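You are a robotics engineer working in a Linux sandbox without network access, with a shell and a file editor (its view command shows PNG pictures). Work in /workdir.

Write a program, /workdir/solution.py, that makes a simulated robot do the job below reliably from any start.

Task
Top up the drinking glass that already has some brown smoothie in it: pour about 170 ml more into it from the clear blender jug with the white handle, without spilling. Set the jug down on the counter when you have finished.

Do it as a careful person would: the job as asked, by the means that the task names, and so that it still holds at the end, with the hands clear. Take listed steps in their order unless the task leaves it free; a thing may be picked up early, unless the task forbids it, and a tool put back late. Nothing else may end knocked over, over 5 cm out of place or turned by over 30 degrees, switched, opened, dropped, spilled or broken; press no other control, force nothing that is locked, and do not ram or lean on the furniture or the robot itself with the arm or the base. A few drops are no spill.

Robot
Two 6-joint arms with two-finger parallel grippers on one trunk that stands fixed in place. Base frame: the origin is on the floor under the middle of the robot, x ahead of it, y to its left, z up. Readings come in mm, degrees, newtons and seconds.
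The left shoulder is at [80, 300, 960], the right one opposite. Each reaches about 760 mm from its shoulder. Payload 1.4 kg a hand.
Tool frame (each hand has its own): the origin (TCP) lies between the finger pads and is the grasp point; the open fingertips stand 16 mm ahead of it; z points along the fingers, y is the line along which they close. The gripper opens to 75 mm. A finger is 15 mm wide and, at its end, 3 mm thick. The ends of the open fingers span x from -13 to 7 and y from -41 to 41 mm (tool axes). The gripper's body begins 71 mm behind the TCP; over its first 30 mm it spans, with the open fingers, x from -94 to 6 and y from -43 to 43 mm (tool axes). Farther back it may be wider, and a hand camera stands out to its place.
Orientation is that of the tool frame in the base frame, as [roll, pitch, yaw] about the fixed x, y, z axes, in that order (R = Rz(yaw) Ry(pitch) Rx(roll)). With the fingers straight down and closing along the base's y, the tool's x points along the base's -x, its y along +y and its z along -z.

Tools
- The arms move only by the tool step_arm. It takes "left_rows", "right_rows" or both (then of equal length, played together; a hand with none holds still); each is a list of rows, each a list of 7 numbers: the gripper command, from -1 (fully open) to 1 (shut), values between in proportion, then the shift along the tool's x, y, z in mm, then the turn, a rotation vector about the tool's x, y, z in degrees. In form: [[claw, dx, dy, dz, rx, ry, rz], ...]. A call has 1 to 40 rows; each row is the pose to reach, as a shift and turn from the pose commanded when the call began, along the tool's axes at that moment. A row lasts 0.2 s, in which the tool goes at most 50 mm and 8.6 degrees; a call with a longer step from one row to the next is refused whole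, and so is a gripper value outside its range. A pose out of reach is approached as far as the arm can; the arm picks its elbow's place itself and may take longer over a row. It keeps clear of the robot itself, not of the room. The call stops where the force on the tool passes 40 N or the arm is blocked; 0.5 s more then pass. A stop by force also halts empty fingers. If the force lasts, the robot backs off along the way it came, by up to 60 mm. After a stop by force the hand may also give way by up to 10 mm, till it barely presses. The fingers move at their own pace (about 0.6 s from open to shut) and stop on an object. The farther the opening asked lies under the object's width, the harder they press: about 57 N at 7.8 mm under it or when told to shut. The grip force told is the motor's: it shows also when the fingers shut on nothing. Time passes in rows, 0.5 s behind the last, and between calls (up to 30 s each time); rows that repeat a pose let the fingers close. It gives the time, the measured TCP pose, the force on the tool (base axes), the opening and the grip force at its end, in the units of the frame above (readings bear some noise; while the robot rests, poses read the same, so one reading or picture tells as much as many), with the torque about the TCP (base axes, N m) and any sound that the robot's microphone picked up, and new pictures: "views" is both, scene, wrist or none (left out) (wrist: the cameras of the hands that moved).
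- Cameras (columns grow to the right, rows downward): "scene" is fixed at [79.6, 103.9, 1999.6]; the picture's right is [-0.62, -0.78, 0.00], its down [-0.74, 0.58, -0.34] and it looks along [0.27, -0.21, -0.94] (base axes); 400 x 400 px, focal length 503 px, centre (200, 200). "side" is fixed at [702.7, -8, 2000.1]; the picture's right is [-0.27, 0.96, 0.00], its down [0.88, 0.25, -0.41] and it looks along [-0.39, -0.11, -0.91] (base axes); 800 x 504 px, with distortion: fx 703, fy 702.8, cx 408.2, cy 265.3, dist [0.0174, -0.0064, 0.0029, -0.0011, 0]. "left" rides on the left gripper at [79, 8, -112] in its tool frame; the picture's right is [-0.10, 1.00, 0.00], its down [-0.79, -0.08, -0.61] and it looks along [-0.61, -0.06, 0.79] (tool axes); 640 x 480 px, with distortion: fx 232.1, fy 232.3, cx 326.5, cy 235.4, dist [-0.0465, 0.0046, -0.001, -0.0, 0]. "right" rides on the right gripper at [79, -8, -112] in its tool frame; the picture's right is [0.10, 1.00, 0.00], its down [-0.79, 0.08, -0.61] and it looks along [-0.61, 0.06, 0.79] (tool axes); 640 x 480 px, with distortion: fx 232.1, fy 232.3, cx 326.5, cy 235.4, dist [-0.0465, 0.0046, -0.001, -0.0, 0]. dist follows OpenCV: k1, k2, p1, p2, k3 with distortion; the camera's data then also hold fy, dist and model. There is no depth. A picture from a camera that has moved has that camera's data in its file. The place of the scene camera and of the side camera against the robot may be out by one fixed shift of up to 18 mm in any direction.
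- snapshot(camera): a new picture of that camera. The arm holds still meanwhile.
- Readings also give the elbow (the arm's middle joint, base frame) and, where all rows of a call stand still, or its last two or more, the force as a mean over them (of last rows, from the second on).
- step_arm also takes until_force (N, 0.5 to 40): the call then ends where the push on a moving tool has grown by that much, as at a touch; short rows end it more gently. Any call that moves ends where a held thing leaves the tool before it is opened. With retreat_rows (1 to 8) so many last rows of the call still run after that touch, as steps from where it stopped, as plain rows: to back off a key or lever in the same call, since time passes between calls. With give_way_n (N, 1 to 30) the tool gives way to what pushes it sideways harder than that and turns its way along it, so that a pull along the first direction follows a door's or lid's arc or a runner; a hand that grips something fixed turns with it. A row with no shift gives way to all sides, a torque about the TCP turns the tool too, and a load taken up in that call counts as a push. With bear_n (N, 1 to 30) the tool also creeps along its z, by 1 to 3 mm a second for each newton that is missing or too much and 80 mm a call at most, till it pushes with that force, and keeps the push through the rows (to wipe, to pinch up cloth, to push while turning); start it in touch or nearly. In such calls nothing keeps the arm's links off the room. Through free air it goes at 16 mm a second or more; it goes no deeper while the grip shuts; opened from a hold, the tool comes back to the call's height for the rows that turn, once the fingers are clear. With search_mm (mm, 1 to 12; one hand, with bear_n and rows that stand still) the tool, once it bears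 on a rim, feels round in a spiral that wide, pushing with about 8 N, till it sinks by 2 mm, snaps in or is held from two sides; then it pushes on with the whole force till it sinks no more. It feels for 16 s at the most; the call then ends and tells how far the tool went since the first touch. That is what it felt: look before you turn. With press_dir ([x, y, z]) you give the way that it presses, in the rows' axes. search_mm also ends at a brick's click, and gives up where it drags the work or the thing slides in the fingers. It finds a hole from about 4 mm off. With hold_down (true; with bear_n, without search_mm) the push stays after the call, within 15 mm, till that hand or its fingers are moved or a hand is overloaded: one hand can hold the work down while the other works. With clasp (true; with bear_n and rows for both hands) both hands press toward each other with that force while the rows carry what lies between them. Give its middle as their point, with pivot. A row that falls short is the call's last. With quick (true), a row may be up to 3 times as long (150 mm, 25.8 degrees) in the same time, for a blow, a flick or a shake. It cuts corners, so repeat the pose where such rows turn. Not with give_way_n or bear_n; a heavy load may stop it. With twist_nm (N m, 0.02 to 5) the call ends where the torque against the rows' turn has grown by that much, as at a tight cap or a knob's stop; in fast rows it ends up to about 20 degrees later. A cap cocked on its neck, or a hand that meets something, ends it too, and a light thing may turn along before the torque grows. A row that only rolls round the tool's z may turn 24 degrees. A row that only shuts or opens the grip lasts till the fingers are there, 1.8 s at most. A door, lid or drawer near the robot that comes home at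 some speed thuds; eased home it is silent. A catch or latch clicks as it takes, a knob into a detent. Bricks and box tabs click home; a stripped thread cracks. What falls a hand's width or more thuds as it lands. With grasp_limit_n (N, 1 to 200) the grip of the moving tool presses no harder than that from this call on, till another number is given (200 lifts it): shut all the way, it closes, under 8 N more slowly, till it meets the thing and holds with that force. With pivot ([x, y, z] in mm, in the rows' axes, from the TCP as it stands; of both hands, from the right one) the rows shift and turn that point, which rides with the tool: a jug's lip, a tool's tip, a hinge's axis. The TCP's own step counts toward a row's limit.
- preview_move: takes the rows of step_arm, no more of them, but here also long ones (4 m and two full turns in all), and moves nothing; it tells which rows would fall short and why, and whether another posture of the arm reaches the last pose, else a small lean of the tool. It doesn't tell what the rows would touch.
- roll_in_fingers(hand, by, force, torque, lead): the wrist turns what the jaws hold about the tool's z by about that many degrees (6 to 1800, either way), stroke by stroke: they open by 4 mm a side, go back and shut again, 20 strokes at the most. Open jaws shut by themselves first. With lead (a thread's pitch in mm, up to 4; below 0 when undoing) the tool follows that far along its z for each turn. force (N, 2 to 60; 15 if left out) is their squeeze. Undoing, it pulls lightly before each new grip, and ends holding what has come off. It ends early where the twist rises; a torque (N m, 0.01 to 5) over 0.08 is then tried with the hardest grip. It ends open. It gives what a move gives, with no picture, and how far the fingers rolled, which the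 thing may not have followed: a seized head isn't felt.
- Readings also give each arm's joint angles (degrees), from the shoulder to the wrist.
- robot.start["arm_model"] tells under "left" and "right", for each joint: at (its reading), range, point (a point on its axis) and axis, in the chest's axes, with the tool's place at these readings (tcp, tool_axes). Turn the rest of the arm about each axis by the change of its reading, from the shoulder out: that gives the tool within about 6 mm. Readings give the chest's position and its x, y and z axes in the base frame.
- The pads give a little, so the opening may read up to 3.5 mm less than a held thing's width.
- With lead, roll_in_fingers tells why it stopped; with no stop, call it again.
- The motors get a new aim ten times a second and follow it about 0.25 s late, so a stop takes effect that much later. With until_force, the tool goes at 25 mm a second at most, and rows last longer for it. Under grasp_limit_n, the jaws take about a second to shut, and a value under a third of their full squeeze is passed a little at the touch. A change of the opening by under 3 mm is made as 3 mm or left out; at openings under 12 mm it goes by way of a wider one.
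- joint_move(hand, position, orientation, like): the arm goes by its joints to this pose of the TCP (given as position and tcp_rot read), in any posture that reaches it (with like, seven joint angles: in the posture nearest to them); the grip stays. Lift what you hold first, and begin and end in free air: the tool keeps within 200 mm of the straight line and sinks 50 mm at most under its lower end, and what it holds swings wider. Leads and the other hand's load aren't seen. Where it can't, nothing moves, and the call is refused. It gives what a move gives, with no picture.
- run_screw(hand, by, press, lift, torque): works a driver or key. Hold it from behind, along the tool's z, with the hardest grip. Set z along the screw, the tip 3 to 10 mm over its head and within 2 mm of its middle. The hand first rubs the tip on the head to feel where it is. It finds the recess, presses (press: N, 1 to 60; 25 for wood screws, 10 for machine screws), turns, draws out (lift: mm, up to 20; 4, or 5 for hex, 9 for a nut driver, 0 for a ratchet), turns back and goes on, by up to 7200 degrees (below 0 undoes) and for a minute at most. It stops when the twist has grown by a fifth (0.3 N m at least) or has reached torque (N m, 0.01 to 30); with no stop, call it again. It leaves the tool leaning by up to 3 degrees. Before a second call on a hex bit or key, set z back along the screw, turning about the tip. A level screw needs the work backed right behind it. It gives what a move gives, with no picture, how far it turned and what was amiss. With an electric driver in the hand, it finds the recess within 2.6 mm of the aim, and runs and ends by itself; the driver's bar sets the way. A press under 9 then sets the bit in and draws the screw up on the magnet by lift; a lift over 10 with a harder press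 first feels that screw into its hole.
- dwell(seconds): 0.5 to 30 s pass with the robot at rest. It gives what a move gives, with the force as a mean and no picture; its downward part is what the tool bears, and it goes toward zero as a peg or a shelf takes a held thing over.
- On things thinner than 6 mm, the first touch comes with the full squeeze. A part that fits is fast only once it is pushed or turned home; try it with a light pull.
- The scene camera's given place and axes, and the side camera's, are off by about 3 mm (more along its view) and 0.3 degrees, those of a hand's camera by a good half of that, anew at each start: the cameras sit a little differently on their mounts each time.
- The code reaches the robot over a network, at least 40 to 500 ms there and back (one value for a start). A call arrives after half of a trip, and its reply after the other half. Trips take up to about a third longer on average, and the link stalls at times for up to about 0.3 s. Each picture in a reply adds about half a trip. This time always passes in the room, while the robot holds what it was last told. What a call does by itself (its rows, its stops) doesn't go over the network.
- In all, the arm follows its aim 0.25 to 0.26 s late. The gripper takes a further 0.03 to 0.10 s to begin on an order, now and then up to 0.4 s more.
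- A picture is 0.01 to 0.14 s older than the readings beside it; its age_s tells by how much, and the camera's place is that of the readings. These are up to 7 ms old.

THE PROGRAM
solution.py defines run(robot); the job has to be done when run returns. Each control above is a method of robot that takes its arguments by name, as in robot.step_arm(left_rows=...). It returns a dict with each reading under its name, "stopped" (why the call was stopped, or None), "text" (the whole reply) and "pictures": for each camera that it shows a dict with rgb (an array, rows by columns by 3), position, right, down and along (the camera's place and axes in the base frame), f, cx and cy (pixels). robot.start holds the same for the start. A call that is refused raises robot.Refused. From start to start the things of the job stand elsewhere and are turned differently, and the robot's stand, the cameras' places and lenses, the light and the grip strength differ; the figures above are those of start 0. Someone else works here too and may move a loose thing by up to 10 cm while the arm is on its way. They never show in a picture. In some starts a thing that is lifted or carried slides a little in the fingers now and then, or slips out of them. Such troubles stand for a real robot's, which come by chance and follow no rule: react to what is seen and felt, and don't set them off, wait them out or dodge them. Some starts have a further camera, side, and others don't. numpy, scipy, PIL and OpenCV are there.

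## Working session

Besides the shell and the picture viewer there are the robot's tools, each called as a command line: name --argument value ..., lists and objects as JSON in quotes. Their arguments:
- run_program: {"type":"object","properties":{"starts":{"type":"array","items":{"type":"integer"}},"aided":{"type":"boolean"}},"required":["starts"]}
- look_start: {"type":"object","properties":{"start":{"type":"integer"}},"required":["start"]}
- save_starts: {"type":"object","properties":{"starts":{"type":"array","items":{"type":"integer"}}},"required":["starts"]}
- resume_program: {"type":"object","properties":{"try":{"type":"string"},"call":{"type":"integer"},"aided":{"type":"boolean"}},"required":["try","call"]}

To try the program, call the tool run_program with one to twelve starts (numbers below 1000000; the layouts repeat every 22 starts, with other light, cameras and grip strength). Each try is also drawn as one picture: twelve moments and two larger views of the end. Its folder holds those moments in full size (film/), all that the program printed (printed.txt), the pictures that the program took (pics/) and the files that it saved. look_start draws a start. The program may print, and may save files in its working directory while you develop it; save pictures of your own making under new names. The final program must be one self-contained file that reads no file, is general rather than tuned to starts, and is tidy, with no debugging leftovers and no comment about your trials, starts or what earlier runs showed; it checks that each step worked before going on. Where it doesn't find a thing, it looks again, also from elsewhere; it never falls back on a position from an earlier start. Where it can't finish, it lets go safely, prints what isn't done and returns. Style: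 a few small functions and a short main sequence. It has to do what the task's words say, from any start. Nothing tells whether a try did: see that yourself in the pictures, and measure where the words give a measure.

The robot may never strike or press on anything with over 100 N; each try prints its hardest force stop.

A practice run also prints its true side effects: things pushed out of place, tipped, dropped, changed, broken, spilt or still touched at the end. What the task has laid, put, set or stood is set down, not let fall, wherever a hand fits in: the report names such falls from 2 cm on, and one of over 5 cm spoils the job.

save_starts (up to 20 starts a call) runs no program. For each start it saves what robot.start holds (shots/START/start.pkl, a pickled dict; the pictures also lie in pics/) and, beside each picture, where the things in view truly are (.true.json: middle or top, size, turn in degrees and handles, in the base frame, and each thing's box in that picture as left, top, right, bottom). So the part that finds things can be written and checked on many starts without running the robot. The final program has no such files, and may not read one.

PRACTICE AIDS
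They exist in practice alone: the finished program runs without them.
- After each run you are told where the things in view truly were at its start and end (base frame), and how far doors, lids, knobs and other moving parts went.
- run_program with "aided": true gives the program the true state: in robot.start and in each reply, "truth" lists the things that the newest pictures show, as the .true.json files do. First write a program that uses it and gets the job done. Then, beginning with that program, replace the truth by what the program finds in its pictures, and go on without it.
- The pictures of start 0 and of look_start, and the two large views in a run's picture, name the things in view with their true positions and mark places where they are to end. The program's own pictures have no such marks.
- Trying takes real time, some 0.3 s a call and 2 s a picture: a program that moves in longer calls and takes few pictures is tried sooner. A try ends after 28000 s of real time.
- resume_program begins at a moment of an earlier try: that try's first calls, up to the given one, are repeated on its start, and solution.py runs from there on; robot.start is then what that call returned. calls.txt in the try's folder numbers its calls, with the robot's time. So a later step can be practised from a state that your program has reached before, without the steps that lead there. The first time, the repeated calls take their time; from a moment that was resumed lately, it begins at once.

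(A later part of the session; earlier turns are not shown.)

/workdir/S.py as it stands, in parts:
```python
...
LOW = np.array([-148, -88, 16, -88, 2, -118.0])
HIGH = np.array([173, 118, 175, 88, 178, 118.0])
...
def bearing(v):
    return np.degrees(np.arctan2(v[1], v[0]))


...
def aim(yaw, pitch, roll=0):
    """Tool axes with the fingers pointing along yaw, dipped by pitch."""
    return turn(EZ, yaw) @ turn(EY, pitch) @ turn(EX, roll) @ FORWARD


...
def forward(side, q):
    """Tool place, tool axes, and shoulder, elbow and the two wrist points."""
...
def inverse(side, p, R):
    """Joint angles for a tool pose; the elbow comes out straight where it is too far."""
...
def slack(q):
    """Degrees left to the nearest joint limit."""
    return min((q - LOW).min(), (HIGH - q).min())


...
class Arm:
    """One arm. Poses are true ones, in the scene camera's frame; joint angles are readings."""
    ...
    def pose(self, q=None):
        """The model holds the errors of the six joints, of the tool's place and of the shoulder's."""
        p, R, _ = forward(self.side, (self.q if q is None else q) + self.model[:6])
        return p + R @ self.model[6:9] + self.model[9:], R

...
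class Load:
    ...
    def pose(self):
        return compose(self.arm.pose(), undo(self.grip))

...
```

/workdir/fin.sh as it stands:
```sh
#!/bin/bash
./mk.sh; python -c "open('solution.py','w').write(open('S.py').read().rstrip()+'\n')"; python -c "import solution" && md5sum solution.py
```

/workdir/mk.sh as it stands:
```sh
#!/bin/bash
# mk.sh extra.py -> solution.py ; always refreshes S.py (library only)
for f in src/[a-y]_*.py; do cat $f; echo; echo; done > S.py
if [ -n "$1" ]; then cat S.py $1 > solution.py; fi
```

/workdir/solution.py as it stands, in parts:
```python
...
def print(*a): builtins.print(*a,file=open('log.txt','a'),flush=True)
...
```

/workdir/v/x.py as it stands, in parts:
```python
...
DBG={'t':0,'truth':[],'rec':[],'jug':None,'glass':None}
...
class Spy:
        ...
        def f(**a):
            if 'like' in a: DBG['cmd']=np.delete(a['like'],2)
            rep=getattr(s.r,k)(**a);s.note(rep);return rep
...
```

```bash
cd /workdir; ./fin.sh; sed -n 1,100p solution.py; grep -n "^# " solution.py; awk 'length>120' solution.py; grep -n -i "start\b\|trial\|debug\|earlier\|run [0-9]" solution.py | grep '"""\|#'
```

```text
424f6603e2181c60977bcad06def5a5b  solution.py
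"""Top up the glass of smoothie from the blender jug, and set the jug down again.

The jug and the glass are found by laying their outlines on the pictures' edges. One hand takes the jug's handle,
having first slid the jug round where the handle cannot be poured from as it stands. It tilts the jug over the glass
while the other hand's camera measures the level. Units are mm, degrees, newtons and millilitres.
"""
from collections import namedtuple
from contextlib import suppress
from itertools import product, takewhile

import cv2
import numpy as np
from scipy.interpolate import CubicSpline
from scipy.ndimage import maximum_filter1d
from scipy.optimize import least_squares
from scipy.spatial.transform import Rotation

EX, EY, EZ = np.eye(3)
AMOUNT = 170.0

# The arms: joint ranges, N m a radian, degrees lost to friction, and the TCP from the wrist.
FORWARD = np.array([[0, 0, 1.0], [0, 1, 0], [-1, 0, 0]])
SIDE = {"left": 1, "right": -1}
LOW = np.array([-148, -88, 16, -88, 2, -118.0])
HIGH = np.array([173, 118, 175, 88, 178, 118.0])
STIFFNESS = np.array([80, 80, 80, 10, 10, 10.0])
FRICTION = np.array([0.18, 0.55, 0.5, 0.3, 0.3, 0.2])
WRIST = np.array([166.3, 0, -44])
AJAR, SHUT = -0.25, 1

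# The counter's height, and a grid on it for matching its pattern.
COUNTER, CELL = 940.0, 1.5
MAP = np.dstack([*np.mgrid[300:1050:CELL, -600:600:CELL], np.full((500, 800), COUNTER)])

# The vessels in their own axes: z up from the foot, x toward the spout. A shape is floor height, radius and slope.
JUG_SHAPE, JUG_WALL, JUG_HEIGHT = (45.3, 49.3, 0.064), (0, 49.4, 0.064), 245.0
GLASS_SHAPE, GLASS_RADIUS, GLASS_HEIGHT = (7.3, 30.0, 0.09), 42.0, 114.0
LIP = np.array([75, 0, JUG_HEIGHT])
GRIP_POINT, GRIP_LEAN = np.array([-115.0, 0, 177]), 4
HANDLE_KNOTS = np.array([(-67, 230), (-82, 232), (-96.5, 228), (-107, 216), (-113.4, 200), (-115.2, 180),
                         (-113, 160.5), (-108.2, 141), (-101.7, 123), (-92, 107), (-79, 95), (-60, 85)])

# The hand and the jug as balls (x, y, z, radius), for keeping them clear of things.
HAND_BALLS = np.array([[-3, 32, 4, 14], [-3, -32, 4, 14], [-22, 28, -32, 28], [-22, -28, -32, 28],
                       [-18, 22, -85, 32], [-18, -22, -85, 32], [-70, 22, -85, 32], [-70, -22, -85, 32],
                       [-44, 0, -125, 42], [-44, 0, -170, 58], [85, 0, -118, 22], [40, 0, -118, 14]], float)
JUG_BALLS = np.array([[0, 0, 40, 62], [0, 0, 110, 64], [0, 0, 195, 80], [-90, 0, 200, 38], [-85, 0, 125, 38]], float)

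# Grips on the handle as (dip, skew), with their extra cost; how high the jug is carried; how far a hand stands off.
GRIPS = {(10, 0): 0, (20, 0): 0.15, (3, 0): 0.2, (30, 0): 0.3, (10, 25): 0.1, (3, 25): 0.3, (10, 50): 0.2,
         (25, 50): 0.3, (10, -10): 0.5, (25, -10): 0.6, (15, 85): 0.3, (-12, 0): 0.4, (-12, -10): 0.7}
LIFT, APPROACH = 20.0, 78.0

Things = namedtuple("Things", "jug level glass depth edge")
Step = namedtuple("Step", "cost arm grip yaw lookout place", defaults=[None] * 5)


class GiveUp(Exception):
    """The job cannot go on."""


class Retry(Exception):
    """A step did not work; look again and plan anew."""


# Poses --------------------------------------------------------------------------------------------

def turn(axis, degrees):
    return cv2.Rodrigues(np.asarray(axis, float) * np.radians(degrees))[0]


def rotvec(R):
    return Rotation.from_matrix(R).as_rotvec(degrees=True)


def norm(v):
    return np.linalg.norm(v, axis=-1)


def unit(v):
    return v / norm(v)[..., None]


def bearing(v):
    return np.degrees(np.arctan2(v[1], v[0]))


def heading(degrees):
    return np.array([np.cos(np.radians(degrees)), np.sin(np.radians(degrees)), 0])


def aim(yaw, pitch, roll=0):
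    """Tool axes with the fingers pointing along yaw, dipped by pitch."""
    return turn(EZ, yaw) @ turn(EY, pitch) @ turn(EX, roll) @ FORWARD


def compose(a, b):
    """Pose b, given in the axes of pose a, in the axes that a is given in. A pose is (place, axes)."""
    return a[0] + a[1] @ b[0], a[1] @ b[1]

21:# The arms: joint ranges, N m a radian, degrees lost to friction, and the TCP from the wrist.
31:# The counter's height, and a grid on it for matching its pattern.
35:# The vessels in their own axes: z up from the foot, x toward the spout. A shape is floor height, radius and slope.
43:# The hand and the jug as balls (x, y, z, radius), for keeping them clear of things.
49:# Grips on the handle as (dip, skew), with their extra cost; how high the jug is carried; how far a hand stands off.
66:# Poses --------------------------------------------------------------------------------------------
141:# An arm's joints ----------------------------------------------------------------------------------
191:# Pictures, and where their cameras are ------------------------------------------------------------
320:# Moving an arm ------------------------------------------------------------------------------------
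489:# Finding the jug and the glass --------------------------------------------------------------------
694:# Choosing hand, grip and way to pour --------------------------------------------------------------
847:# Looking round and reaching -----------------------------------------------------------------------
905:# Holding and carrying the jug ---------------------------------------------------------------------
907:# Specks of equal volume that fill the jug.
1096:# Pouring ------------------------------------------------------------------------------------------
1183:# Main sequence ------------------------------------------------------------------------------------
```

```bash
cd /workdir; grep -n "aim(" src/*.py | cut -c1-140; for f in runs/0[345]*/log.txt; do grep -m1 -E "^[0-9]+ find .*\] [0-9.]+ \[" $f | sed -E 's/.*\] ([0-9.]+) \[[^]]*\] ([0-9.]+) true.*/\1/'; done 2>/dev/null | sort -n | awk '{printf "%s ", int($1)}'
```

```text
src/a_base.py:92:def aim(yaw, pitch, roll=0):
src/d_plan.py:72:    return inverse(arm.side, np.array([x, y * arm.side, z]), aim(yaw * arm.side, pitch))
src/f_hold.py:5:    R = turn(EY, GRIP_LEAN) @ aim(-(90 - skew) * side, pitch)
src/f_hold.py:56:        R = aim(yaw, np.degrees(np.arctan2(130, distance - 35)) - 2 + abs(askew) / 12)
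src/f_hold.py:148:        q = arm.joints(p, aim(bearing(handle - p), 38))
src/g_act.py:276:def take_aim(load, watch, yaw):
src/g_act.py:324:        take_aim(load, watch, step.yaw)
90 92 93 93 93 93 94 94 94 94 94 94 94 94 95 95 95 95 95 95 96 96 96 96 97 97 97 97 97 97 97 97 97 97 97 98 98 98 98 98 99 99 99 99 99 99 99 99 99 99 99 99 99 100 100 100 100 100 100 100 100 101 101 101 101 101 101 101 101 101 101 101 101 102 102 102 102 102 102 103 103 103 103 103 104 104 104 104 104 104 104 104 104 105 105 105 105 105 105 106 106 106 106 106 106 107 107 107 107 107 107 107 108 108 108 108 108 108 108 108 109 109 109 
```

```bash
cd /workdir; sed -i 's/def aim(yaw, pitch, roll=0):/def aim(yaw, pitch):/; s/ @ turn(EX, roll) @ FORWARD/ @ FORWARD/' src/a_base.py; ./fin.sh; cp solution.py cand_052.py; python -c "
import random;random.seed(11)
L=list(range(22));random.shuffle(L);L+=[5,4];S=[random.randrange(2000,45000)*22+l for l in L];print(S[:12],S[12:])"
```

```text
df818104b9c883503cdbaf8c3c7d7760  solution.py
[697117, 986825, 931522, 981270, 271062, 942427, 65637, 805812, 135059, 129846, 95401, 318240] [392817, 908520, 87374, 712893, 514432, 679156, 896057, 325621, 792479, 380878, 967169, 468098]
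```

run_program --starts '[697117,986825,931522,981270,271062,942427,65637,805812,135059,129846,95401,318240]'

```text
start 697117: the program ran to its end; ended at 162 s after 279 calls; force stops 0; side effects: none; picture: runs/052_start697117/film.png
truly, at the start (base frame, mm): blender jug middle [521.0, -297.0, 1063.0], turned 124.0 degrees; patterned glass middle [547.0, 56.0, 997.0], turned -136.0 degrees; top left drawer middle [624.0, 395.0, 813.0], slid to 0.0 (shut 0.0, open 475.0); pulse button middle [653.0, 490.0, 986.0], slid to -0.0 (shut 0.0, open 4.0); blender speed dial middle [647.0, 550.0, 993.0], turned to 0.0 degrees (shut 0.0, open 135.0)
truly, at the end (base frame, mm): blender jug middle [526.0, -297.0, 1063.0], turned 125.0 degrees; patterned glass middle [547.0, 56.0, 997.0], turned -136.0 degrees
truly, parts that move: top left drawer slides from 0 (shut) to 475 (open) mm: 0 at the start, 0 to 0 on the way, 0 at the end; pulse button slides from 0 (shut) to 4 (open) mm: -0 at the start, -0 to -0 on the way, -0 at the end; blender speed dial turns from 0 (shut) to 135 (open) degrees: 0 at the start, 0 to 0 on the way, 0 at the end
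Done: about 162 ml poured into the glass, and the jug stands on the counter.

start 986825: the program ran to its end; ended at 194 s after 304 calls; force stops 0; side effects: none; picture: runs/052_start986825/film.png
truly, at the start (base frame, mm): blender jug middle [559.0, -155.0, 1063.0], turned 85.0 degrees; patterned glass middle [513.0, 59.0, 997.0], turned 89.0 degrees; top left drawer middle [624.0, 445.0, 813.0], slid to 0.0 (shut 0.0, open 475.0); pulse button middle [653.0, 540.0, 986.0], slid to -0.0 (shut 0.0, open 4.0)
truly, at the end (base frame, mm): blender jug middle [507.0, -112.0, 1063.0], turned 81.0 degrees; patterned glass middle [513.0, 59.0, 997.0], turned 89.0 degrees
truly, parts that move: top left drawer slides from 0 (shut) to 475 (open) mm: 0 at the start, 0 to 0 on the way, 0 at the end; pulse button slides from 0 (shut) to 4 (open) mm: -0 at the start, -0 to -0 on the way, -0 at the end
Looking again: the jug has slid in the fingers
Done: about 173 ml poured into the glass, and the jug stands on the counter.

start 931522: the program ran to its end; ended at 187 s after 296 calls; force stops 0; side effects: none; picture: runs/052_start931522/film.png
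truly, at the start (base frame, mm): blender jug middle [484.0, -109.0, 1063.0], turned 4.0 degrees; patterned glass middle [556.0, 262.0, 997.0], turned -114.0 degrees; top left drawer middle [574.0, 495.0, 813.0], slid to 0.0 (shut 0.0, open 475.0); pulse button middle [603.0, 590.0, 986.0], slid to -0.0 (shut 0.0, open 4.0); spinach leaf middle [643.0, -363.0, 960.0], turned -101.0 degrees; spinach leaf middle [656.0, -486.0, 958.0], turned -124.0 degrees; dish cloth middle [465.0, -828.0, 941.0], its own corners [[350.0, -784.0, 941.0], [351.0, -785.0, 943.0], [569.0, -769.0, 943.0], [569.0, -767.0, 941.0]], 52% lying open
truly, at the end (base frame, mm): blender jug middle [488.0, -105.0, 1063.0], turned 5.0 degrees; patterned glass middle [556.0, 262.0, 997.0], turned -114.0 degrees; spinach leaf middle [643.0, -363.0, 960.0], turned -101.0 degrees
truly, parts that move: top left drawer slides from 0 (shut) to 475 (open) mm: 0 at the start, 0 to 0 on the way, 0 at the end; pulse button slides from 0 (shut) to 4 (open) mm: -0 at the start, -0 to -0 on the way, -0 at the end
Done: about 174 ml poured into the glass, and the jug stands on the counter.

start 981270: the program ran to its end; ended at 267 s after 304 calls; force stops 0; side effects: none; picture: runs/052_start981270/film.png
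truly, at the start (base frame, mm): blender jug middle [522.0, -184.0, 1063.0], turned -27.0 degrees; patterned glass middle [685.0, 74.0, 997.0], turned 33.0 degrees; top left drawer middle [624.0, 345.0, 813.0], slid to 0.0 (shut 0.0, open 475.0); blender speed dial middle [647.0, 500.0, 993.0], turned to 0.0 degrees (shut 0.0, open 135.0)
truly, at the end (base frame, mm): blender jug middle [518.0, -207.0, 1063.0], turned 10.0 degrees; patterned glass middle [685.0, 74.0, 997.0], turned 33.0 degrees
truly, parts that move: top left drawer slides from 0 (shut) to 475 (open) mm: 0 at the start, 0 to 0 on the way, 0 at the end; blender speed dial turns from 0 (shut) to 135 (open) degrees: 0 at the start, 0 to 0 on the way, 0 at the end; pulse button slides from 0 (shut) to 4 (open) mm: -0 at the start, -0 to -0 on the way, -0 at the end
Done: about 175 ml poured into the glass, and the jug stands on the counter.

start 271062: the program ran to its end; ended at 176 s after 305 calls; force stops 0; side effects: none; picture: runs/052_start271062/film.png
truly, at the start (base frame, mm): blender jug middle [451.0, -132.0, 1063.0], turned 111.0 degrees; patterned glass middle [437.0, 62.0, 997.0], turned 128.0 degrees; top left drawer middle [574.0, 445.0, 813.0], slid to 0.0 (shut 0.0, open 475.0); pulse button middle [603.0, 540.0, 986.0], slid to -0.0 (shut 0.0, open 4.0); blender speed dial middle [597.0, 600.0, 993.0], turned to 0.0 degrees (shut 0.0, open 135.0)
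truly, at the end (base frame, mm): blender jug middle [432.0, -151.0, 1063.0], turned 94.0 degrees; patterned glass middle [437.0, 62.0, 997.0], turned 128.0 degrees
truly, parts that move: top left drawer slides from 0 (shut) to 475 (open) mm: 0 at the start, 0 to 0 on the way, 0 at the end; pulse button slides from 0 (shut) to 4 (open) mm: -0 at the start, -0 to -0 on the way, -0 at the end; blender speed dial turns from 0 (shut) to 135 (open) degrees: 0 at the start, 0 to 0 on the way, 0 at the end
Looking again: the jug has slid in the fingers
Done: about 184 ml poured into the glass, and the jug stands on the counter.

start 942427: the program ran to its end; ended at 239 s after 285 calls; force stops 0; side effects: none; picture: runs/052_start942427/film.png
truly, at the start (base frame, mm): blender jug middle [560.0, -232.0, 1063.0], turned -11.0 degrees; patterned glass middle [595.0, -14.0, 997.0], turned -81.0 degrees; top left drawer middle [624.0, 445.0, 813.0], slid to 0.0 (shut 0.0, open 475.0); pulse button middle [653.0, 540.0, 986.0], slid to -0.0 (shut 0.0, open 4.0)
truly, at the end (base frame, mm): blender jug middle [575.0, -269.0, 1063.0], turned 46.0 degrees; patterned glass middle [595.0, -14.0, 997.0], turned -81.0 degrees
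truly, parts that move: top left drawer slides from 0 (shut) to 475 (open) mm: 0 at the start, 0 to 0 on the way, 0 at the end; pulse button slides from 0 (shut) to 4 (open) mm: -0 at the start, -0 to -0 on the way, -0 at the end
Done: about 168 ml poured into the glass, and the jug stands on the counter.

start 65637: the program ran to its end; ended at 251 s after 288 calls; force stops 0; side effects: none; picture: runs/052_start65637/film.png
truly, at the start (base frame, mm): blender jug middle [435.0, -259.0, 1063.0], turned -4.0 degrees; patterned glass middle [638.0, 80.0, 997.0], turned -23.0 degrees; pulse button middle [603.0, 490.0, 986.0], slid to -0.0 (shut 0.0, open 4.0); top left drawer middle [574.0, 395.0, 813.0], slid to 0.0 (shut 0.0, open 475.0); blender speed dial middle [597.0, 550.0, 993.0], turned to 0.0 degrees (shut 0.0, open 135.0); spinach leaf middle [643.0, -463.0, 960.0], turned -101.0 degrees; spinach leaf middle [656.0, -586.0, 958.0], turned -124.0 degrees; blender base middle [697.0, 525.0, 1005.0], turned -90.0 degrees
truly, at the end (base frame, mm): blender jug middle [397.0, -232.0, 1063.0], turned 5.0 degrees; patterned glass middle [638.0, 80.0, 997.0], turned -23.0 degrees
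truly, parts that move: pulse button slides from 0 (shut) to 4 (open) mm: -0 at the start, -0 to -0 on the way, -0 at the end; top left drawer slides from 0 (shut) to 475 (open) mm: 0 at the start, 0 to 0 on the way, 0 at the end; blender speed dial turns from 0 (shut) to 135 (open) degrees: 0 at the start, 0 to 0 on the way, 0 at the end
Looking again: the left arm did not get there: stopped (left hand): the held thing left the tool; the commanded pose is now the measured one
Done: about 167 ml poured into the glass, and the jug stands on the counter.

start 805812: the program ran to its end; ended at 212 s after 299 calls; force stops 0; side effects: none; picture: runs/052_start805812/film.png
truly, at the start (base frame, mm): blender jug middle [492.0, -135.0, 1063.0], turned 74.0 degrees; patterned glass middle [646.0, 254.0, 997.0], turned 111.0 degrees; top left drawer middle [624.0, 495.0, 813.0], slid to 0.0 (shut 0.0, open 475.0)
truly, at the end (base frame, mm): blender jug middle [496.0, -128.0, 1063.0], turned 73.0 degrees; patterned glass middle [646.0, 254.0, 997.0], turned 111.0 degrees
truly, parts that move: top left drawer slides from 0 (shut) to 475 (open) mm: 0 at the start, 0 to 0 on the way, 0 at the end
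Done: about 175 ml poured into the glass, and the jug stands on the counter.

start 135059: the program ran to its end; ended at 208 s after 354 calls; force stops 0; side effects: none; picture: runs/052_start135059/film.png
truly, at the start (base frame, mm): blender jug middle [455.0, -89.0, 1063.0], turned -155.0 degrees; patterned glass middle [515.0, 88.0, 997.0], turned -16.0 degrees; top left drawer middle [574.0, 395.0, 813.0], slid to 0.0 (shut 0.0, open 475.0); blender speed dial middle [597.0, 550.0, 993.0], turned to 0.0 degrees (shut 0.0, open 135.0); spinach leaf middle [643.0, -463.0, 960.0], turned -101.0 degrees
truly, at the end (base frame, mm): blender jug middle [422.0, -69.0, 1063.0], turned -101.0 degrees; patterned glass middle [515.0, 88.0, 997.0], turned -16.0 degrees; pulse button middle [603.0, 490.0, 986.0], slid to -0.0 (shut 0.0, open 4.0)
truly, parts that move: top left drawer slides from 0 (shut) to 475 (open) mm: 0 at the start, 0 to 0 on the way, 0 at the end; blender speed dial turns from 0 (shut) to 135 (open) degrees: 0 at the start, 0 to 0 on the way, 0 at the end; pulse button slides from 0 (shut) to 4 (open) mm: -0 at the start, -0 to -0 on the way, -0 at the end; kitchen light dimmer knob turns from 0 (shut) to 270 (open) degrees: 270 at the start, 270 to 270 on the way, 270 at the end; drive coupling turns from 0 (shut) to 360 (open) degrees: 0 at the start, 0 to 0 on the way, 0 at the end
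Done: about 177 ml poured into the glass, and the jug stands on the counter.

start 129846: the program ran to its end; ended at 339 s after 194 calls; force stops 0; side effects: none; picture: runs/052_start129846/film.png
truly, at the start (base frame, mm): blender jug middle [509.0, -165.0, 1063.0], turned 91.0 degrees; patterned glass middle [541.0, 142.0, 997.0], turned 66.0 degrees; top left drawer middle [624.0, 445.0, 813.0], slid to 0.0 (shut 0.0, open 475.0); pulse button middle [653.0, 540.0, 986.0], slid to -0.0 (shut 0.0, open 4.0)
truly, at the end (base frame, mm): blender jug middle [509.0, -165.0, 1063.0], turned 91.0 degrees; patterned glass middle [541.0, 142.0, 997.0], turned 66.0 degrees; pulse button middle [653.0, 540.0, 986.0], slid to -0.0 (shut 0.0, open 4.0)
truly, parts that move: top left drawer slides from 0 (shut) to 475 (open) mm: 0 at the start, 0 to 0 on the way, 0 at the end; pulse button slides from 0 (shut) to 4 (open) mm: -0 at the start, -0 to -0 on the way, -0 at the end
Looking again: the right arm did not get there: it found no way there; nothing moved
Looking again: the right arm did not get there: it found no way there; nothing moved
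Looking again: the right arm did not get there: it found no way there; nothing moved
Looking again: the right arm did not get there: it found no way there; nothing moved
Looking again: the right arm did not get there: it found no way there; nothing moved
Looking again: the right arm did not get there: it found no way there; nothing moved
Looking again: the right arm did not get there: it found no way there; nothing moved
Looking again: the right arm did not get there: it found no way there; nothing moved
Looking again: the right arm did not get there: it found no way there; nothing moved
Looking again: the right arm did not get there: it found no way there; nothing moved
Looking again: the right arm did not get there: it found no way there; nothing moved
Looking again: the right arm did not get there: it found no way there; nothing moved
Looking again: the right arm did not get there: it found no way there; nothing moved
Looking again: the right arm did not get there: it found no way there; nothing moved
Not done: the steps keep failing. About 1 of the 170 ml were last seen added to the glass.

start 95401: the program ran to its end; ended at 281 s after 316 calls; force stops 0; side effects: none; picture: runs/052_start95401/film.png
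truly, at the start (base frame, mm): blender jug middle [499.0, -82.0, 1063.0], turned -173.0 degrees; patterned glass middle [642.0, 155.0, 997.0], turned -49.0 degrees; top left drawer middle [574.0, 495.0, 813.0], slid to 0.0 (shut 0.0, open 475.0); spinach leaf middle [643.0, -363.0, 960.0], turned -101.0 degrees; pulse button middle [603.0, 590.0, 986.0], slid to -0.0 (shut 0.0, open 4.0); spinach leaf middle [656.0, -486.0, 958.0], turned -124.0 degrees; dish cloth middle [465.0, -828.0, 941.0], its own corners [[350.0, -784.0, 941.0], [351.0, -785.0, 943.0], [569.0, -769.0, 943.0], [569.0, -767.0, 941.0]], 52% lying open
truly, at the end (base frame, mm): blender jug middle [501.0, -80.0, 1063.0], turned -173.0 degrees; patterned glass middle [642.0, 155.0, 997.0], turned -49.0 degrees; spinach leaf middle [643.0, -363.0, 960.0], turned -101.0 degrees
truly, parts that move: top left drawer slides from 0 (shut) to 475 (open) mm: 0 at the start, 0 to 0 on the way, 0 at the end; pulse button slides from 0 (shut) to 4 (open) mm: -0 at the start, -0 to -0 on the way, -0 at the end; blender speed dial turns from 0 (shut) to 135 (open) degrees: 0 at the start, 0 to 0 on the way, 0 at the end; drive coupling turns from 0 (shut) to 360 (open) degrees: 0 at the start, 0 to 0 on the way, 0 at the end
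Done: about 172 ml poured into the glass, and the jug stands on the counter.

start 318240: the program ran to its end; ended at 426 s after 408 calls; force stops 0; side effects: none; picture: runs/052_start318240/film.png
truly, at the start (base frame, mm): blender jug middle [489.0, -174.0, 1063.0], turned 2.0 degrees; patterned glass middle [557.0, 82.0, 997.0], turned -6.0 degrees; top left drawer middle [624.0, 445.0, 813.0], slid to 0.0 (shut 0.0, open 475.0); pulse button middle [653.0, 540.0, 986.0], slid to -0.0 (shut 0.0, open 4.0)
truly, at the end (base frame, mm): blender jug middle [418.0, -110.0, 1063.0], turned -32.0 degrees; patterned glass middle [557.0, 82.0, 997.0], turned -6.0 degrees; pulse button middle [653.0, 540.0, 986.0], slid to -0.0 (shut 0.0, open 4.0)
truly, parts that move: top left drawer slides from 0 (shut) to 475 (open) mm: 0 at the start, 0 to 0 on the way, 0 at the end; pulse button slides from 0 (shut) to 4 (open) mm: -0 at the start, -0 to -0 on the way, -0 at the end; blender speed dial turns from 0 (shut) to 135 (open) degrees: 0 at the start, 0 to 0 on the way, 0 at the end; kitchen light dimmer knob turns from 0 (shut) to 270 (open) degrees: 270 at the start, 270 to 270 on the way, 270 at the end; second light switch rocker turns from -7 (shut) to 7 (open) degrees: 7 at the start, 7 to 7 on the way, 7 at the end
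Looking again: the handle does not sit firmly in the fingers
Looking again: the jug has slid in the fingers
Done: about 174 ml poured into the glass, and the jug stands on the counter.
```

```bash
cd /workdir; head -42 runs/052_start129846/calls.txt | tr '\n' ';'; (cat dbg.py; cat <<'E'
_go2=Arm.go
def go2(s,goal,*a):
    q0=s.q.copy()
    try: _go2(s,goal,*a)
    except Retry as e:
        print('REFUSED',s.name,'from',q0,'cmd',DBG['cmd'],forward(s.side,q0)[0],forward(s.side,DBG['cmd'])[0],'other',s.other.q,s.other.pose()[0],[f.name for f in traceback.extract_stack()][-4:],e)
        DBG['nref']=DBG.get('nref',0)+1
        if DBG['nref']>2: raise SystemError
        raise
Arm.go=go2
E
) > v/x.py; ./mk.sh v/x.py
```

```text
1 2.2 s joint_move;2 3.6 s joint_move;3 4.9 s joint_move;4 6.2 s joint_move;5 6.5 s snapshot;6 7.3 s snapshot;7 8.1 s snapshot;8 19.6 s joint_move;9 20.0 s snapshot;10 20.7 s snapshot;11 21.5 s snapshot;12 24.3 s step_arm;13 25.9 s joint_move;14 27.2 s joint_move;15 28.5 s joint_move;16 29.7 s joint_move;17 30.0 s snapshot;18 30.9 s snapshot;19 31.7 s snapshot;20 42.6 s joint_move;21 43.8 s joint_move;22 44.1 s snapshot;23 44.9 s snapshot;24 45.8 s snapshot;25 48.4 s step_arm;26 50.1 s joint_move;27 51.5 s joint_move;28 52.9 s joint_move;29 54.2 s joint_move;30 54.5 s snapshot;31 55.4 s snapshot;32 56.1 s snapshot;33 67.9 s joint_move;34 69.2 s joint_move;35 69.6 s snapshot;36 70.4 s snapshot;37 71.2 s snapshot;38 73.9 s step_arm;39 75.5 s joint_move;40 76.8 s joint_move;41 78.2 s joint_move;42 78.6 s snapshot;
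```

run_program --starts '[129846]' --aided true

```text
start 129846: the program ran to its end; ended at 73 s after 41 calls; force stops 0; side effects: none; picture: runs/053_start129846/film.png
truly, at the start (base frame, mm): blender jug middle [509.0, -165.0, 1063.0], turned 91.0 degrees; patterned glass middle [541.0, 142.0, 997.0], turned 66.0 degrees; top left drawer middle [624.0, 445.0, 813.0], slid to 0.0 (shut 0.0, open 475.0); pulse button middle [653.0, 540.0, 986.0], slid to -0.0 (shut 0.0, open 4.0)
truly, at the end (base frame, mm): blender jug middle [509.0, -165.0, 1063.0], turned 91.0 degrees; patterned glass middle [541.0, 142.0, 997.0], turned 66.0 degrees; spinach leaf middle [693.0, -413.0, 960.0], turned -101.0 degrees; blender lid middle [780.0, -270.0, 964.0], turned -90.0 degrees; spinach leaf middle [768.0, -374.0, 959.0], turned 21.0 degrees; wooden board middle [735.0, -472.0, 948.0], turned -90.0 degrees; pulse button middle [653.0, 540.0, 986.0], slid to -0.0 (shut 0.0, open 4.0)
truly, parts that move: top left drawer slides from 0 (shut) to 475 (open) mm: 0 at the start, 0 to 0 on the way, 0 at the end; pulse button slides from 0 (shut) to 4 (open) mm: -0 at the start, -0 to -0 on the way, -0 at the end
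```

```bash
cd /workdir; cut -c1-330 runs/053_start129846/log.txt | head -20; head -14 runs/053_start129846/moves.txt | cut -c1-120
```

```text
6 find 3 [0.43, 0.37, 0.37] 0.45 [ 500.3 -153.    90.3] 107.2 [531.9 127.7] 41.0 true yaw 91.0 tilt 0 [509.0, -165.0, 1063.0] [541. 142. 940.]
PLAN R+ p3 s0 POUR 100 (2.46) 
19 inspect [0.42, 0.42, 0.3, 0.3, 0.29, 0.4]
REFUSED right from [  9.9 -11.9  88.7  51.9  97.4   3.8] cmd [ 11.3 -42.4 102.5  20.   94.2  -0.3] [ 407.7 -258.1 1148.8] [ 325.7 -259.5 1327. ] other [ -3.1 -43.2 102.9  66.5  79.3  -7.6] [ 235.9  269.1 1154. ] ['g', 'reach_handle', 'travel', 'go2'] the right arm did not get there: it found no way there; nothing moved
Looking again: the right arm did not get there: it found no way there; nothing moved
29 find 3 [0.39, 0.31, 0.3] 0.43 [ 499.8 -153.2   91.2] 106.9 [531.6 128.1] 40.8 true yaw 91.0 tilt 0 [509.0, -165.0, 1063.0] [541. 142. 940.]
PLAN R+ p3 s0 POUR 100 (2.45) 
44 inspect [0.41, 0.41, 0.32, 0.35, 0.3, 0.4]
REFUSED right from [  9.2 -12.9  89.4  51.6  96.2   2.9] cmd [ 10.8 -42.6 102.6  19.7  93.3  -0.8] [ 404.8 -260.1 1150.5] [ 324.7 -259.9 1328.2] other [ 14.6 -11.1  54.9  86.5  93.    3.4] [ 291.1  227.1 1249.4] ['g', 'reach_handle', 'travel', 'go2'] the right arm did not get there: it found no way there; nothing moved
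Looking again: the right arm did not get there: it found no way there; nothing moved
54 find 3 [0.34, 0.29, 0.28] 0.41 [ 500.7 -153.2   90.4] 106.9 [531.4 127.4] 41.6 true yaw 91.0 tilt 0 [509.0, -165.0, 1063.0] [541. 142. 940.]
PLAN R+ p3 s0 POUR 100 (2.44) 
68 inspect [0.41, 0.41, 0.29, 0.35, 0.28, 0.38]
REFUSED right from [  9.8 -12.7  89.6  51.6  97.    3.3] cmd [ 11.1 -42.8 102.8  19.7  94.   -0.4] [ 404.9 -258.4 1148.1] [ 323.9 -260.3 1328.1] other [-45.5 -13.6  70.2  86.3  46.9 -58. ] [ 279.2  398.2 1209.9] ['g', 'reach_handle', 'travel', 'go2'] the right arm did not get there: it found no way there; nothing moved
SystemError ['run', 'run', 'take_step', 'use_jug', 'g', 'reach_handle', 'travel', 'go2'] [0.28, 0.38]
END 72.5 glass +2 jug -3
MEM 182
2.2 l goal [ -1 -19  95  77  85  -4] q-goal [-0.  -0.6 -0.1 -0.  -0.1 -0. ] err [-1.1 -0.3  2.6] w 0.0 gap 74.9 0.0 
3.5 l goal [ -3 -43 103  66  80  -8] q-goal [-0.4 -0.4 -0.1  0.1 -0.5 -0.1] err [-1.7  0.   1.8] w 0.0 gap 74.9 0.2 
4.8 r goal [-19 -21  97  77  85 -22] q-goal [ 0.1 -0.6 -0.1 -0.  -0.2  0.1] err [-0.7  1.6  2.7] w 0.0 gap 74.9 0.1 
6.1 r goal [ -3 -43 103  66  80  -8] q-goal [-0.  -0.2  0.2  0.1 -0.2  0.1] err [-1.1  0.6 -0.7] w 0.0 gap 74.9 0.1 
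19.1 r goal [ 10 -12  89  52  97   4] q-goal [ 0.   0.4  0.1 -0.2  0.2 -0.4] err [ 1.8 -0.4 -2.3] w 0.0 gap 74.9 0.1 
23.7 r goal [ 10 -12  89  52  97   4] q-goal [0. 0. 0. 0. 0. 0.] err [0. 0. 0.] w 0.0 gap 47.0 0.0 
25.4 l goal [  6 -27  79  81  86  -2] q-goal [-0.1  0.2  0.3 -0.3  0.1  0.1] err [ 2.   0.3 -1.9] w 0.0 gap 74.9 0.0 
26.7 l goal [ 15 -11  55  95  93   4] q-goal [-0.2  0.2  0.2 -8.2 -0.2 -0.2] err [27.9 -7.  19.3] w 0.0 gap 74.9 0.1 
27.9 r goal [ 12 -12  72  73  95   4] q-goal [-0.1  0.3  0.4 -0.3 -0.3  0. ] err [ 2.1  0.6 -3. ] w 0.0 gap 47.0 0.1 
29.2 r goal [ 15 -11  55  95  93   4] q-goal [ 0.   0.   0.3 -8.4 -0.   0.1] err [28.4  7.5 19.4] w 0.0 gap 47.0 0.1 
42.6 r goal [ 12 -12  72  73  95   3] q-goal [-0.1 -0.7  0.6 -0.4  0.   0. ] err [-1.4 -0.7  0.9] w 0.0 gap 47.0 0.1 
43.8 r goal [  9 -13  89  52  96   3] q-goal [ 0.2 -0.1  0.1  0.   0.3  0.3] err [-0.7  0.3  0.1] w 0.0 gap 47.0 0.0 
48.4 r goal [  9 -13  89  52  96   3] q-goal [0. 0. 0. 0. 0. 0.] err [0. 0. 0.] w 0.0 gap 47.0 0.0 
50.1 l goal [-15 -12  62  98  70 -27] q-goal [  0.1  -0.2   0.  -10.8   0.3   0.4] err [36.8 10.2 22.5] w 0.0 gap 74.9 0
```

```bash
cd /workdir; (cat S.py; cat <<'E'
np.set_printoptions(precision=0,suppress=True,linewidth=200)
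def jm(robot,c,like=True):
    p,R,_=forward(-1,c)
    try:
        r=robot.joint_move(hand='right',position=p.tolist(),orientation=Rotation.from_matrix(R).as_euler('xyz',degrees=True).tolist(),**({'like':np.insert(c,2,0).tolist()} if like else {}))
        return 'ok',np.delete(r['right_joint angles'],2)-c
    except robot.Refused as e: return 'REF',str(e)[:40]
def run(robot):
    a=np.array([9.9,-11.9,88.7,51.9,97.4,3.8]);b=np.array([11.3,-42.4,102.5,20,94.2,-0.3])
    print('direct',*jm(robot,b))
    for t in (0.9,0.75,0.5):
        r=jm(robot,a+(b-a)*t);print(t,*r)
        if r[0]=='ok': print('  then on',*jm(robot,b),'back',*jm(robot,a))
    for i,d in product(range(6),(-6,6)):
        c=b+d*np.eye(6)[i];r=jm(robot,c);print(i,d,r[0],end='; ')
        if r[0]=='ok': print('back',jm(robot,a)[0],end='; ')
E
) > solution.py
```

```text
(no output)
```

resume_program --try "053_start129846" --call 12

```text
start 129846: the program ran to its end; ended at 42 s after 23 calls; force stops 0; side effects: none; picture: runs/054_start129846/film.png
truly, at the start (base frame, mm): blender jug middle [509.0, -165.0, 1063.0], turned 91.0 degrees; patterned glass middle [541.0, 142.0, 997.0], turned 66.0 degrees; top left drawer middle [624.0, 445.0, 813.0], slid to 0.0 (shut 0.0, open 475.0); pulse button middle [653.0, 540.0, 986.0], slid to -0.0 (shut 0.0, open 4.0)
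truly, at the end (base frame, mm): blender jug middle [509.0, -165.0, 1063.0], turned 91.0 degrees; patterned glass middle [541.0, 142.0, 997.0], turned 66.0 degrees; spinach leaf middle [693.0, -413.0, 960.0], turned -101.0 degrees; blender lid middle [780.0, -270.0, 964.0], turned -90.0 degrees; spinach leaf middle [768.0, -374.0, 959.0], turned 21.0 degrees; wooden board middle [735.0, -472.0, 948.0], turned -90.0 degrees
truly, parts that move: top left drawer slides from 0 (shut) to 475 (open) mm: 0 at the start, 0 to 0 on the way, 0 at the end; pulse button slides from 0 (shut) to 4 (open) mm: -0 at the start, -0 to -0 on the way, -0 at the end
direct REF it found no way there; nothing moved
0.9 ok [ 0.  0. -1.  0.  1.  0.]
  then on ok [-0.  0.  0.  0. -0.  0.] back ok [ 0.  0.  1. -1. -0. -0.]
0.75 ok [-0. -0. -0. -0.  0.  0.]
  then on ok [ 0.  0. -0.  0.  0.  0.] back ok [ 0.  0.  1. -0. -0. -0.]
0.5 ok [-0. -0. -1.  0.  0.  0.]
  then on ok [-0.  0. -1.  0. -0.  0.] back ok [ 0.  0.  0.  0. -0. -0.]
0 -6 REF; 0 6 REF; 1 -6 REF; 1 6 ok; back ok; 2 -6 REF; 2 6 REF; 3 -6 REF; 3 6 REF; 4 -6 REF; 4 6 REF; 5 -6 REF; 5 6 REF;
```

```bash
cd /workdir; python - <<'E'
from S import *
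np.set_printoptions(precision=0,suppress=True)
for x,y,z,yaw,pitch in ((250, 285, 1150, -10, 36), (275, 250, 1230, -10, 48), (260, 380, 1190, -22, 42),(305,245,1250,-10,38),(300,390,1215,-22,33),(305,385,1215,-20,34)):
    q=inverse(1,np.array([x,y,z]),aim(yaw,pitch));p,R,_=forward(1,np.clip(q,LOW+1,HIGH-1));print(q,round(slack(q)),p,round(bearing(R[:,2])),round(np.degrees(np.arcsin(-R[2,2]))))
E
```

```text
[ -3. -43. 103.  66.  80.  -8.] 22 [ 250.  285. 1150.] -10 36
[ 15. -11.  55.  95.  93.   4.] -7 [ 301.  243. 1249.] -11 40
[-46. -13.  70. 100.  47. -58.] -12 [ 293.  414. 1211.] -12 36
[ 15. -13.  58.  83.  94.   3.] 5 [ 305.  245. 1250.] -10 38
[-45.  -9.  65.  93.  39. -52.] -5 [ 313.  403. 1224.] -19 31
[-42. -10.  67.  89.  43. -46.] -1 [ 309.  388. 1218.] -19 33
```

```bash
cd /workdir && ls && wc -l src/*.py && cat fin.sh mk.sh && cat src/c_arm.py
```

```text
S.py
amt.py
cand_052.py
d2.py
dbg.py
dev.py
devs.py
e1.py
e2.py
e3.py
e4.py
e5.py
e6.py
emu.py
emu2.py
ev.sh
fin.sh
fit1.py
fit2.py
gaps.py
good_048.py
grid.py
hdr.py
kin0.py
lg.sh
lib.py
mc.py
mc2.py
mc3.py
mc4.py
mk.sh
mkset.py
mkset2.py
mkstate.py
mont.py
mont2.py
p1.py
p10.py
p11.py
p12.py
p13.py
p14.py
p15.py
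p16.py
p17.py
p18.py
p19.py
p2.py
p20.py
p21.py
p22.py
p23.py
p24.py
p25.py
p26.py
p27.py
p28.py
p29.py
p3.py
p30.py
p31.py
p32.py
p33.py
p34.py
p35.py
p36.py
p37.py
p4.py
p40.py
p41.py
p5.py
p6.py
p7.py
p8.py
p9.py
pf.py
pg.py
pg2.py
pics
pk.py
pm.py
pm0.py
ps.py
ps2.py
reg.py
res1.py
runs
shots
show.py
solution.py
src
src_bak5
src_bak6
src_bak7
src_bak8
src_v1
start0
t1.py
t2.py
t3.py
t4.py
t5.py
t6.py
t7.py
tab.py
v
x1.py
x2.py
x3.py
x4.py
x5.py
x6.py
x7.py
x7b.py
x8.py
x9.py
  188 src/a_base.py
  127 src/b_cam.py
   93 src/c_arm.py
   72 src/d_plan.py
  203 src/e_see.py
  151 src/f_hold.py
  334 src/g_act.py
   70 src/h_main.py
 1238 total
#!/bin/bash
./mk.sh; python -c "open('solution.py','w').write(open('S.py').read().rstrip()+'\n')"; python -c "import solution" && md5sum solution.py
#!/bin/bash
# mk.sh extra.py -> solution.py ; always refreshes S.py (library only)
for f in src/[a-y]_*.py; do cat $f; echo; echo; done > S.py
if [ -n "$1" ]; then cat S.py $1 > solution.py; fi
# Moving an arm ------------------------------------------------------------------------------------

class Arm:
    """One arm. Poses are true ones, in the scene camera's frame; joint angles are readings."""

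    SPREAD = np.array([0.6, 0.5, 0.6, 2, 1.5, 2.5, 2, 2, 2, 12, 9, 4])

    def __init__(self, robot, name, reference):
        self.robot, self.name, self.side, self.reference, self.other = robot, name, SIDE[name], reference, None
        self.read(robot.start)
        self.goal, self.weight, self.centre, self.trim = self.q.copy(), 0.0, np.zeros(3), np.zeros(6)
        self.model, self.records = np.zeros(12), []
        self.place(robot.start["pictures"][name])

    def read(self, reply):
        self.q = np.delete(reply[self.name + "_joint angles"], 2)
        self.gap, self.force = reply[self.name + "_finger_gap"], reply[self.name + "_grasp_force"]
        self.time = reply["t"]

    def pose(self, q=None):
        """The model holds the errors of the six joints, of the tool's place and of the shoulder's."""
        p, R, _ = forward(self.side, (self.q if q is None else q) + self.model[:6])
        return p + R @ self.model[6:9] + self.model[9:], R

    def joints(self, p, R):
        return inverse(self.side, p - R @ self.model[6:9] - self.model[9:], R) - self.model[:6]

    def go(self, goal, weight=None):
        """Go to these joint angles, aiming past them by what the load and the joints' friction take away."""
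        self.goal, self.weight = goal, self.weight if weight is None else weight
        drag = FRICTION * (1 + self.weight / 18) * np.clip((goal - self.q) / 0.3, -1, 1)
        command = np.clip(goal + drag - self.weight * sag(self.side, goal, self.centre) + self.trim, LOW + 1, HIGH - 1)
        p, R, _ = forward(self.side, command)
        angles = Rotation.from_matrix(R).as_euler("xyz", degrees=True)
        try:
            reply = self.robot.joint_move(hand=self.name, position=p.tolist(), orientation=angles.tolist(),
                                          like=np.insert(command, 2, 0).tolist())
            self.read(reply)
        except self.robot.Refused as refusal:
            reply = {"stopped": str(refusal)}
        if reply["stopped"]:
            self.goal = self.q.copy()
            raise Retry(f"the {self.name} arm did not get there: {reply['stopped']}")

    def line(self, p, R, step=40):
        """Go straight to this pose."""
        here = self.pose(self.goal)
        for pose in between(here, (p, R), strides(here, (p, R), step)):
            self.go(self.joints(*pose))

    def settle(self):
        """Trim away some of the error that the last move left."""
        self.trim = self.trim + 0.3 * (self.goal - self.q)
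        self.go(self.goal)

    def rest(self):
        self.read(self.robot.dwell(seconds=0.5))

    def grip(self, claw):
        """Work the fingers; shutting, till they press."""
        for _ in range(3):
            self.read(self.robot.step_arm(**{self.name + "_rows": [[claw, 0, 0, 0, 0, 0, 0]] * 5}))
            if claw != SHUT or self.force > 25:
                return

    def empty(self):
        """Whether the fingers have shut on nothing."""
        return self.gap < 8

    def look(self, anew=True):
        return self.place(snap(self.robot, self.name), anew)

    def place(self, pic, anew=True):
        """The picture with its camera where it truly is: by the model, or anew by the counter's pattern."""
        p, R, _ = forward(self.side, self.q)
        pic = dict(pic, tool=(p, R), hidden=gripper_mask(pic, p, R, self.gap))
        J = jacobian(self.side, self.q, pic["position"])
        effect = np.block([[np.radians(J[:3]), R, np.eye(3)], [J[3:], np.zeros((3, 6))]])
        for nod in (0, 3, -3, 6, -6) if anew else ():
            error = register(self.reference, pic, effect @ self.model + np.r_[0, 0, 0, nod * pic["right"]])
            if error is not None:
                self.learn(effect, error)
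                return dict(displaced(pic, error), placed=True)
        return dict(displaced(pic, effect @ self.model), placed=False)

    def learn(self, effect, error):
        """Fit the model to all the errors seen in the camera's place."""
        def misfit(model):
            return np.r_[np.ravel([(e @ model - seen) / np.repeat([1.5, 0.3], 3) for e, seen in self.records]),
                         model / self.SPREAD]

        self.records.append((effect, error))
        self.model = least_squares(misfit, self.model, loss="soft_l1").x
```

```bash
cd /workdir && cat src/d_plan.py
```

```text
def placed(pose, body):
    return np.c_[pose[0] + body[:, :3] @ pose[1].T, body[:, 3]]


def balls(arm, q):
    """The arm as balls: x, y, z, radius."""
    _, elbow, wrist, _ = forward(arm.side, q)[2]
    return np.vstack([placed(arm.pose(q), HAND_BALLS), np.c_[np.linspace(elbow, wrist, 5), [50, 42, 42, 42, 50]]])


def glass_post(glass):
    """The glass as an upright post: x, y, radius, top."""
    return [(*glass[:2], GLASS_RADIUS + 2, COUNTER + GLASS_HEIGHT)]


def all_posts(things):
    """The jug's body, its handle and the glass as posts."""
    place, spout, top = things.jug[:2], heading(things.jug[2])[:2], COUNTER + JUG_HEIGHT
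    return [(*(place + 5 * spout), 71, top), (*(place - 95 * spout), 35, top)] + glass_post(things.glass)


def post_room(body, posts):
    x, y, z, r = body.T
    return min(((np.hypot(np.maximum(np.hypot(x - px, y - py) - size, 0), np.maximum(z - top, 0)) - r).min()
                for px, py, size, top in posts), default=np.inf)


def ball_room(body, other):
    return (norm(body[:, None, :3] - other[:, :3]) - body[:, 3:] - other[:, 3]).min()


def clearance(body, posts, other):
    """Least room between these balls and low things on the counter, upright things, and other balls."""
    x, _, z, r = body.T
    low = (np.hypot(np.maximum(320 - x, 0), np.maximum(z - COUNTER - 45, 0)) - r).min()
    return min(low, post_room(body, posts), ball_room(body, other) - 10)


def route(arm, target, posts, other):
    """Corners of a free way through joint space."""
    start = arm.goal
    need = min(25, *(clearance(balls(arm, q), posts, other) - 3 for q in (start, target)))

    def free(a, b):
        steps = np.linspace(a, b, int(abs(b - a).max() / 3) + 2)[1:]
        return all(clearance(balls(arm, q), posts, other) > need for q in steps)

    if free(start, target):
        return [target]
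    random = np.random.default_rng(0)
    for attempt in range(600):
        shares = (0.5,) if attempt < 150 else (0.15, 0.85)
        away = np.array([0, -20, -15, 0, 0, 0]) + random.normal(0, [10, 15, 15, 15, 15, 5]) * min(2, 0.5 + attempt / 60)
        corners = [np.clip(start + (target - start) * s + away, LOW + 5, HIGH - 5) for s in shares] + [target]
        if all(free(a, b) for a, b in zip([start] + corners, corners)):
            return corners
    raise GiveUp(f"no free way for the {arm.name} arm")


def travel(arm, target, posts, load=()):
    """Move an empty hand round the things, the other arm and what that holds."""
    if abs(target - arm.goal).max() > 0.1:
        arm.trim = np.zeros(6)
        for corner in route(arm, target, posts, np.vstack([balls(arm.other, arm.other.q), *load])):
            for q in np.linspace(arm.goal, corner, int(abs(corner - arm.goal).max() / 35) + 2)[1:]:
                arm.go(q)


def rest_pose(arm, view=0):
    """Drawn back from the counter, looking over it in one of several ways."""
    x, y, z, yaw, pitch = ((250, 285, 1150, -10, 36), (275, 250, 1230, -10, 48), (260, 380, 1190, -22, 42))[view % 3]
    return inverse(arm.side, np.array([x, y * arm.side, z]), aim(yaw * arm.side, pitch))
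```

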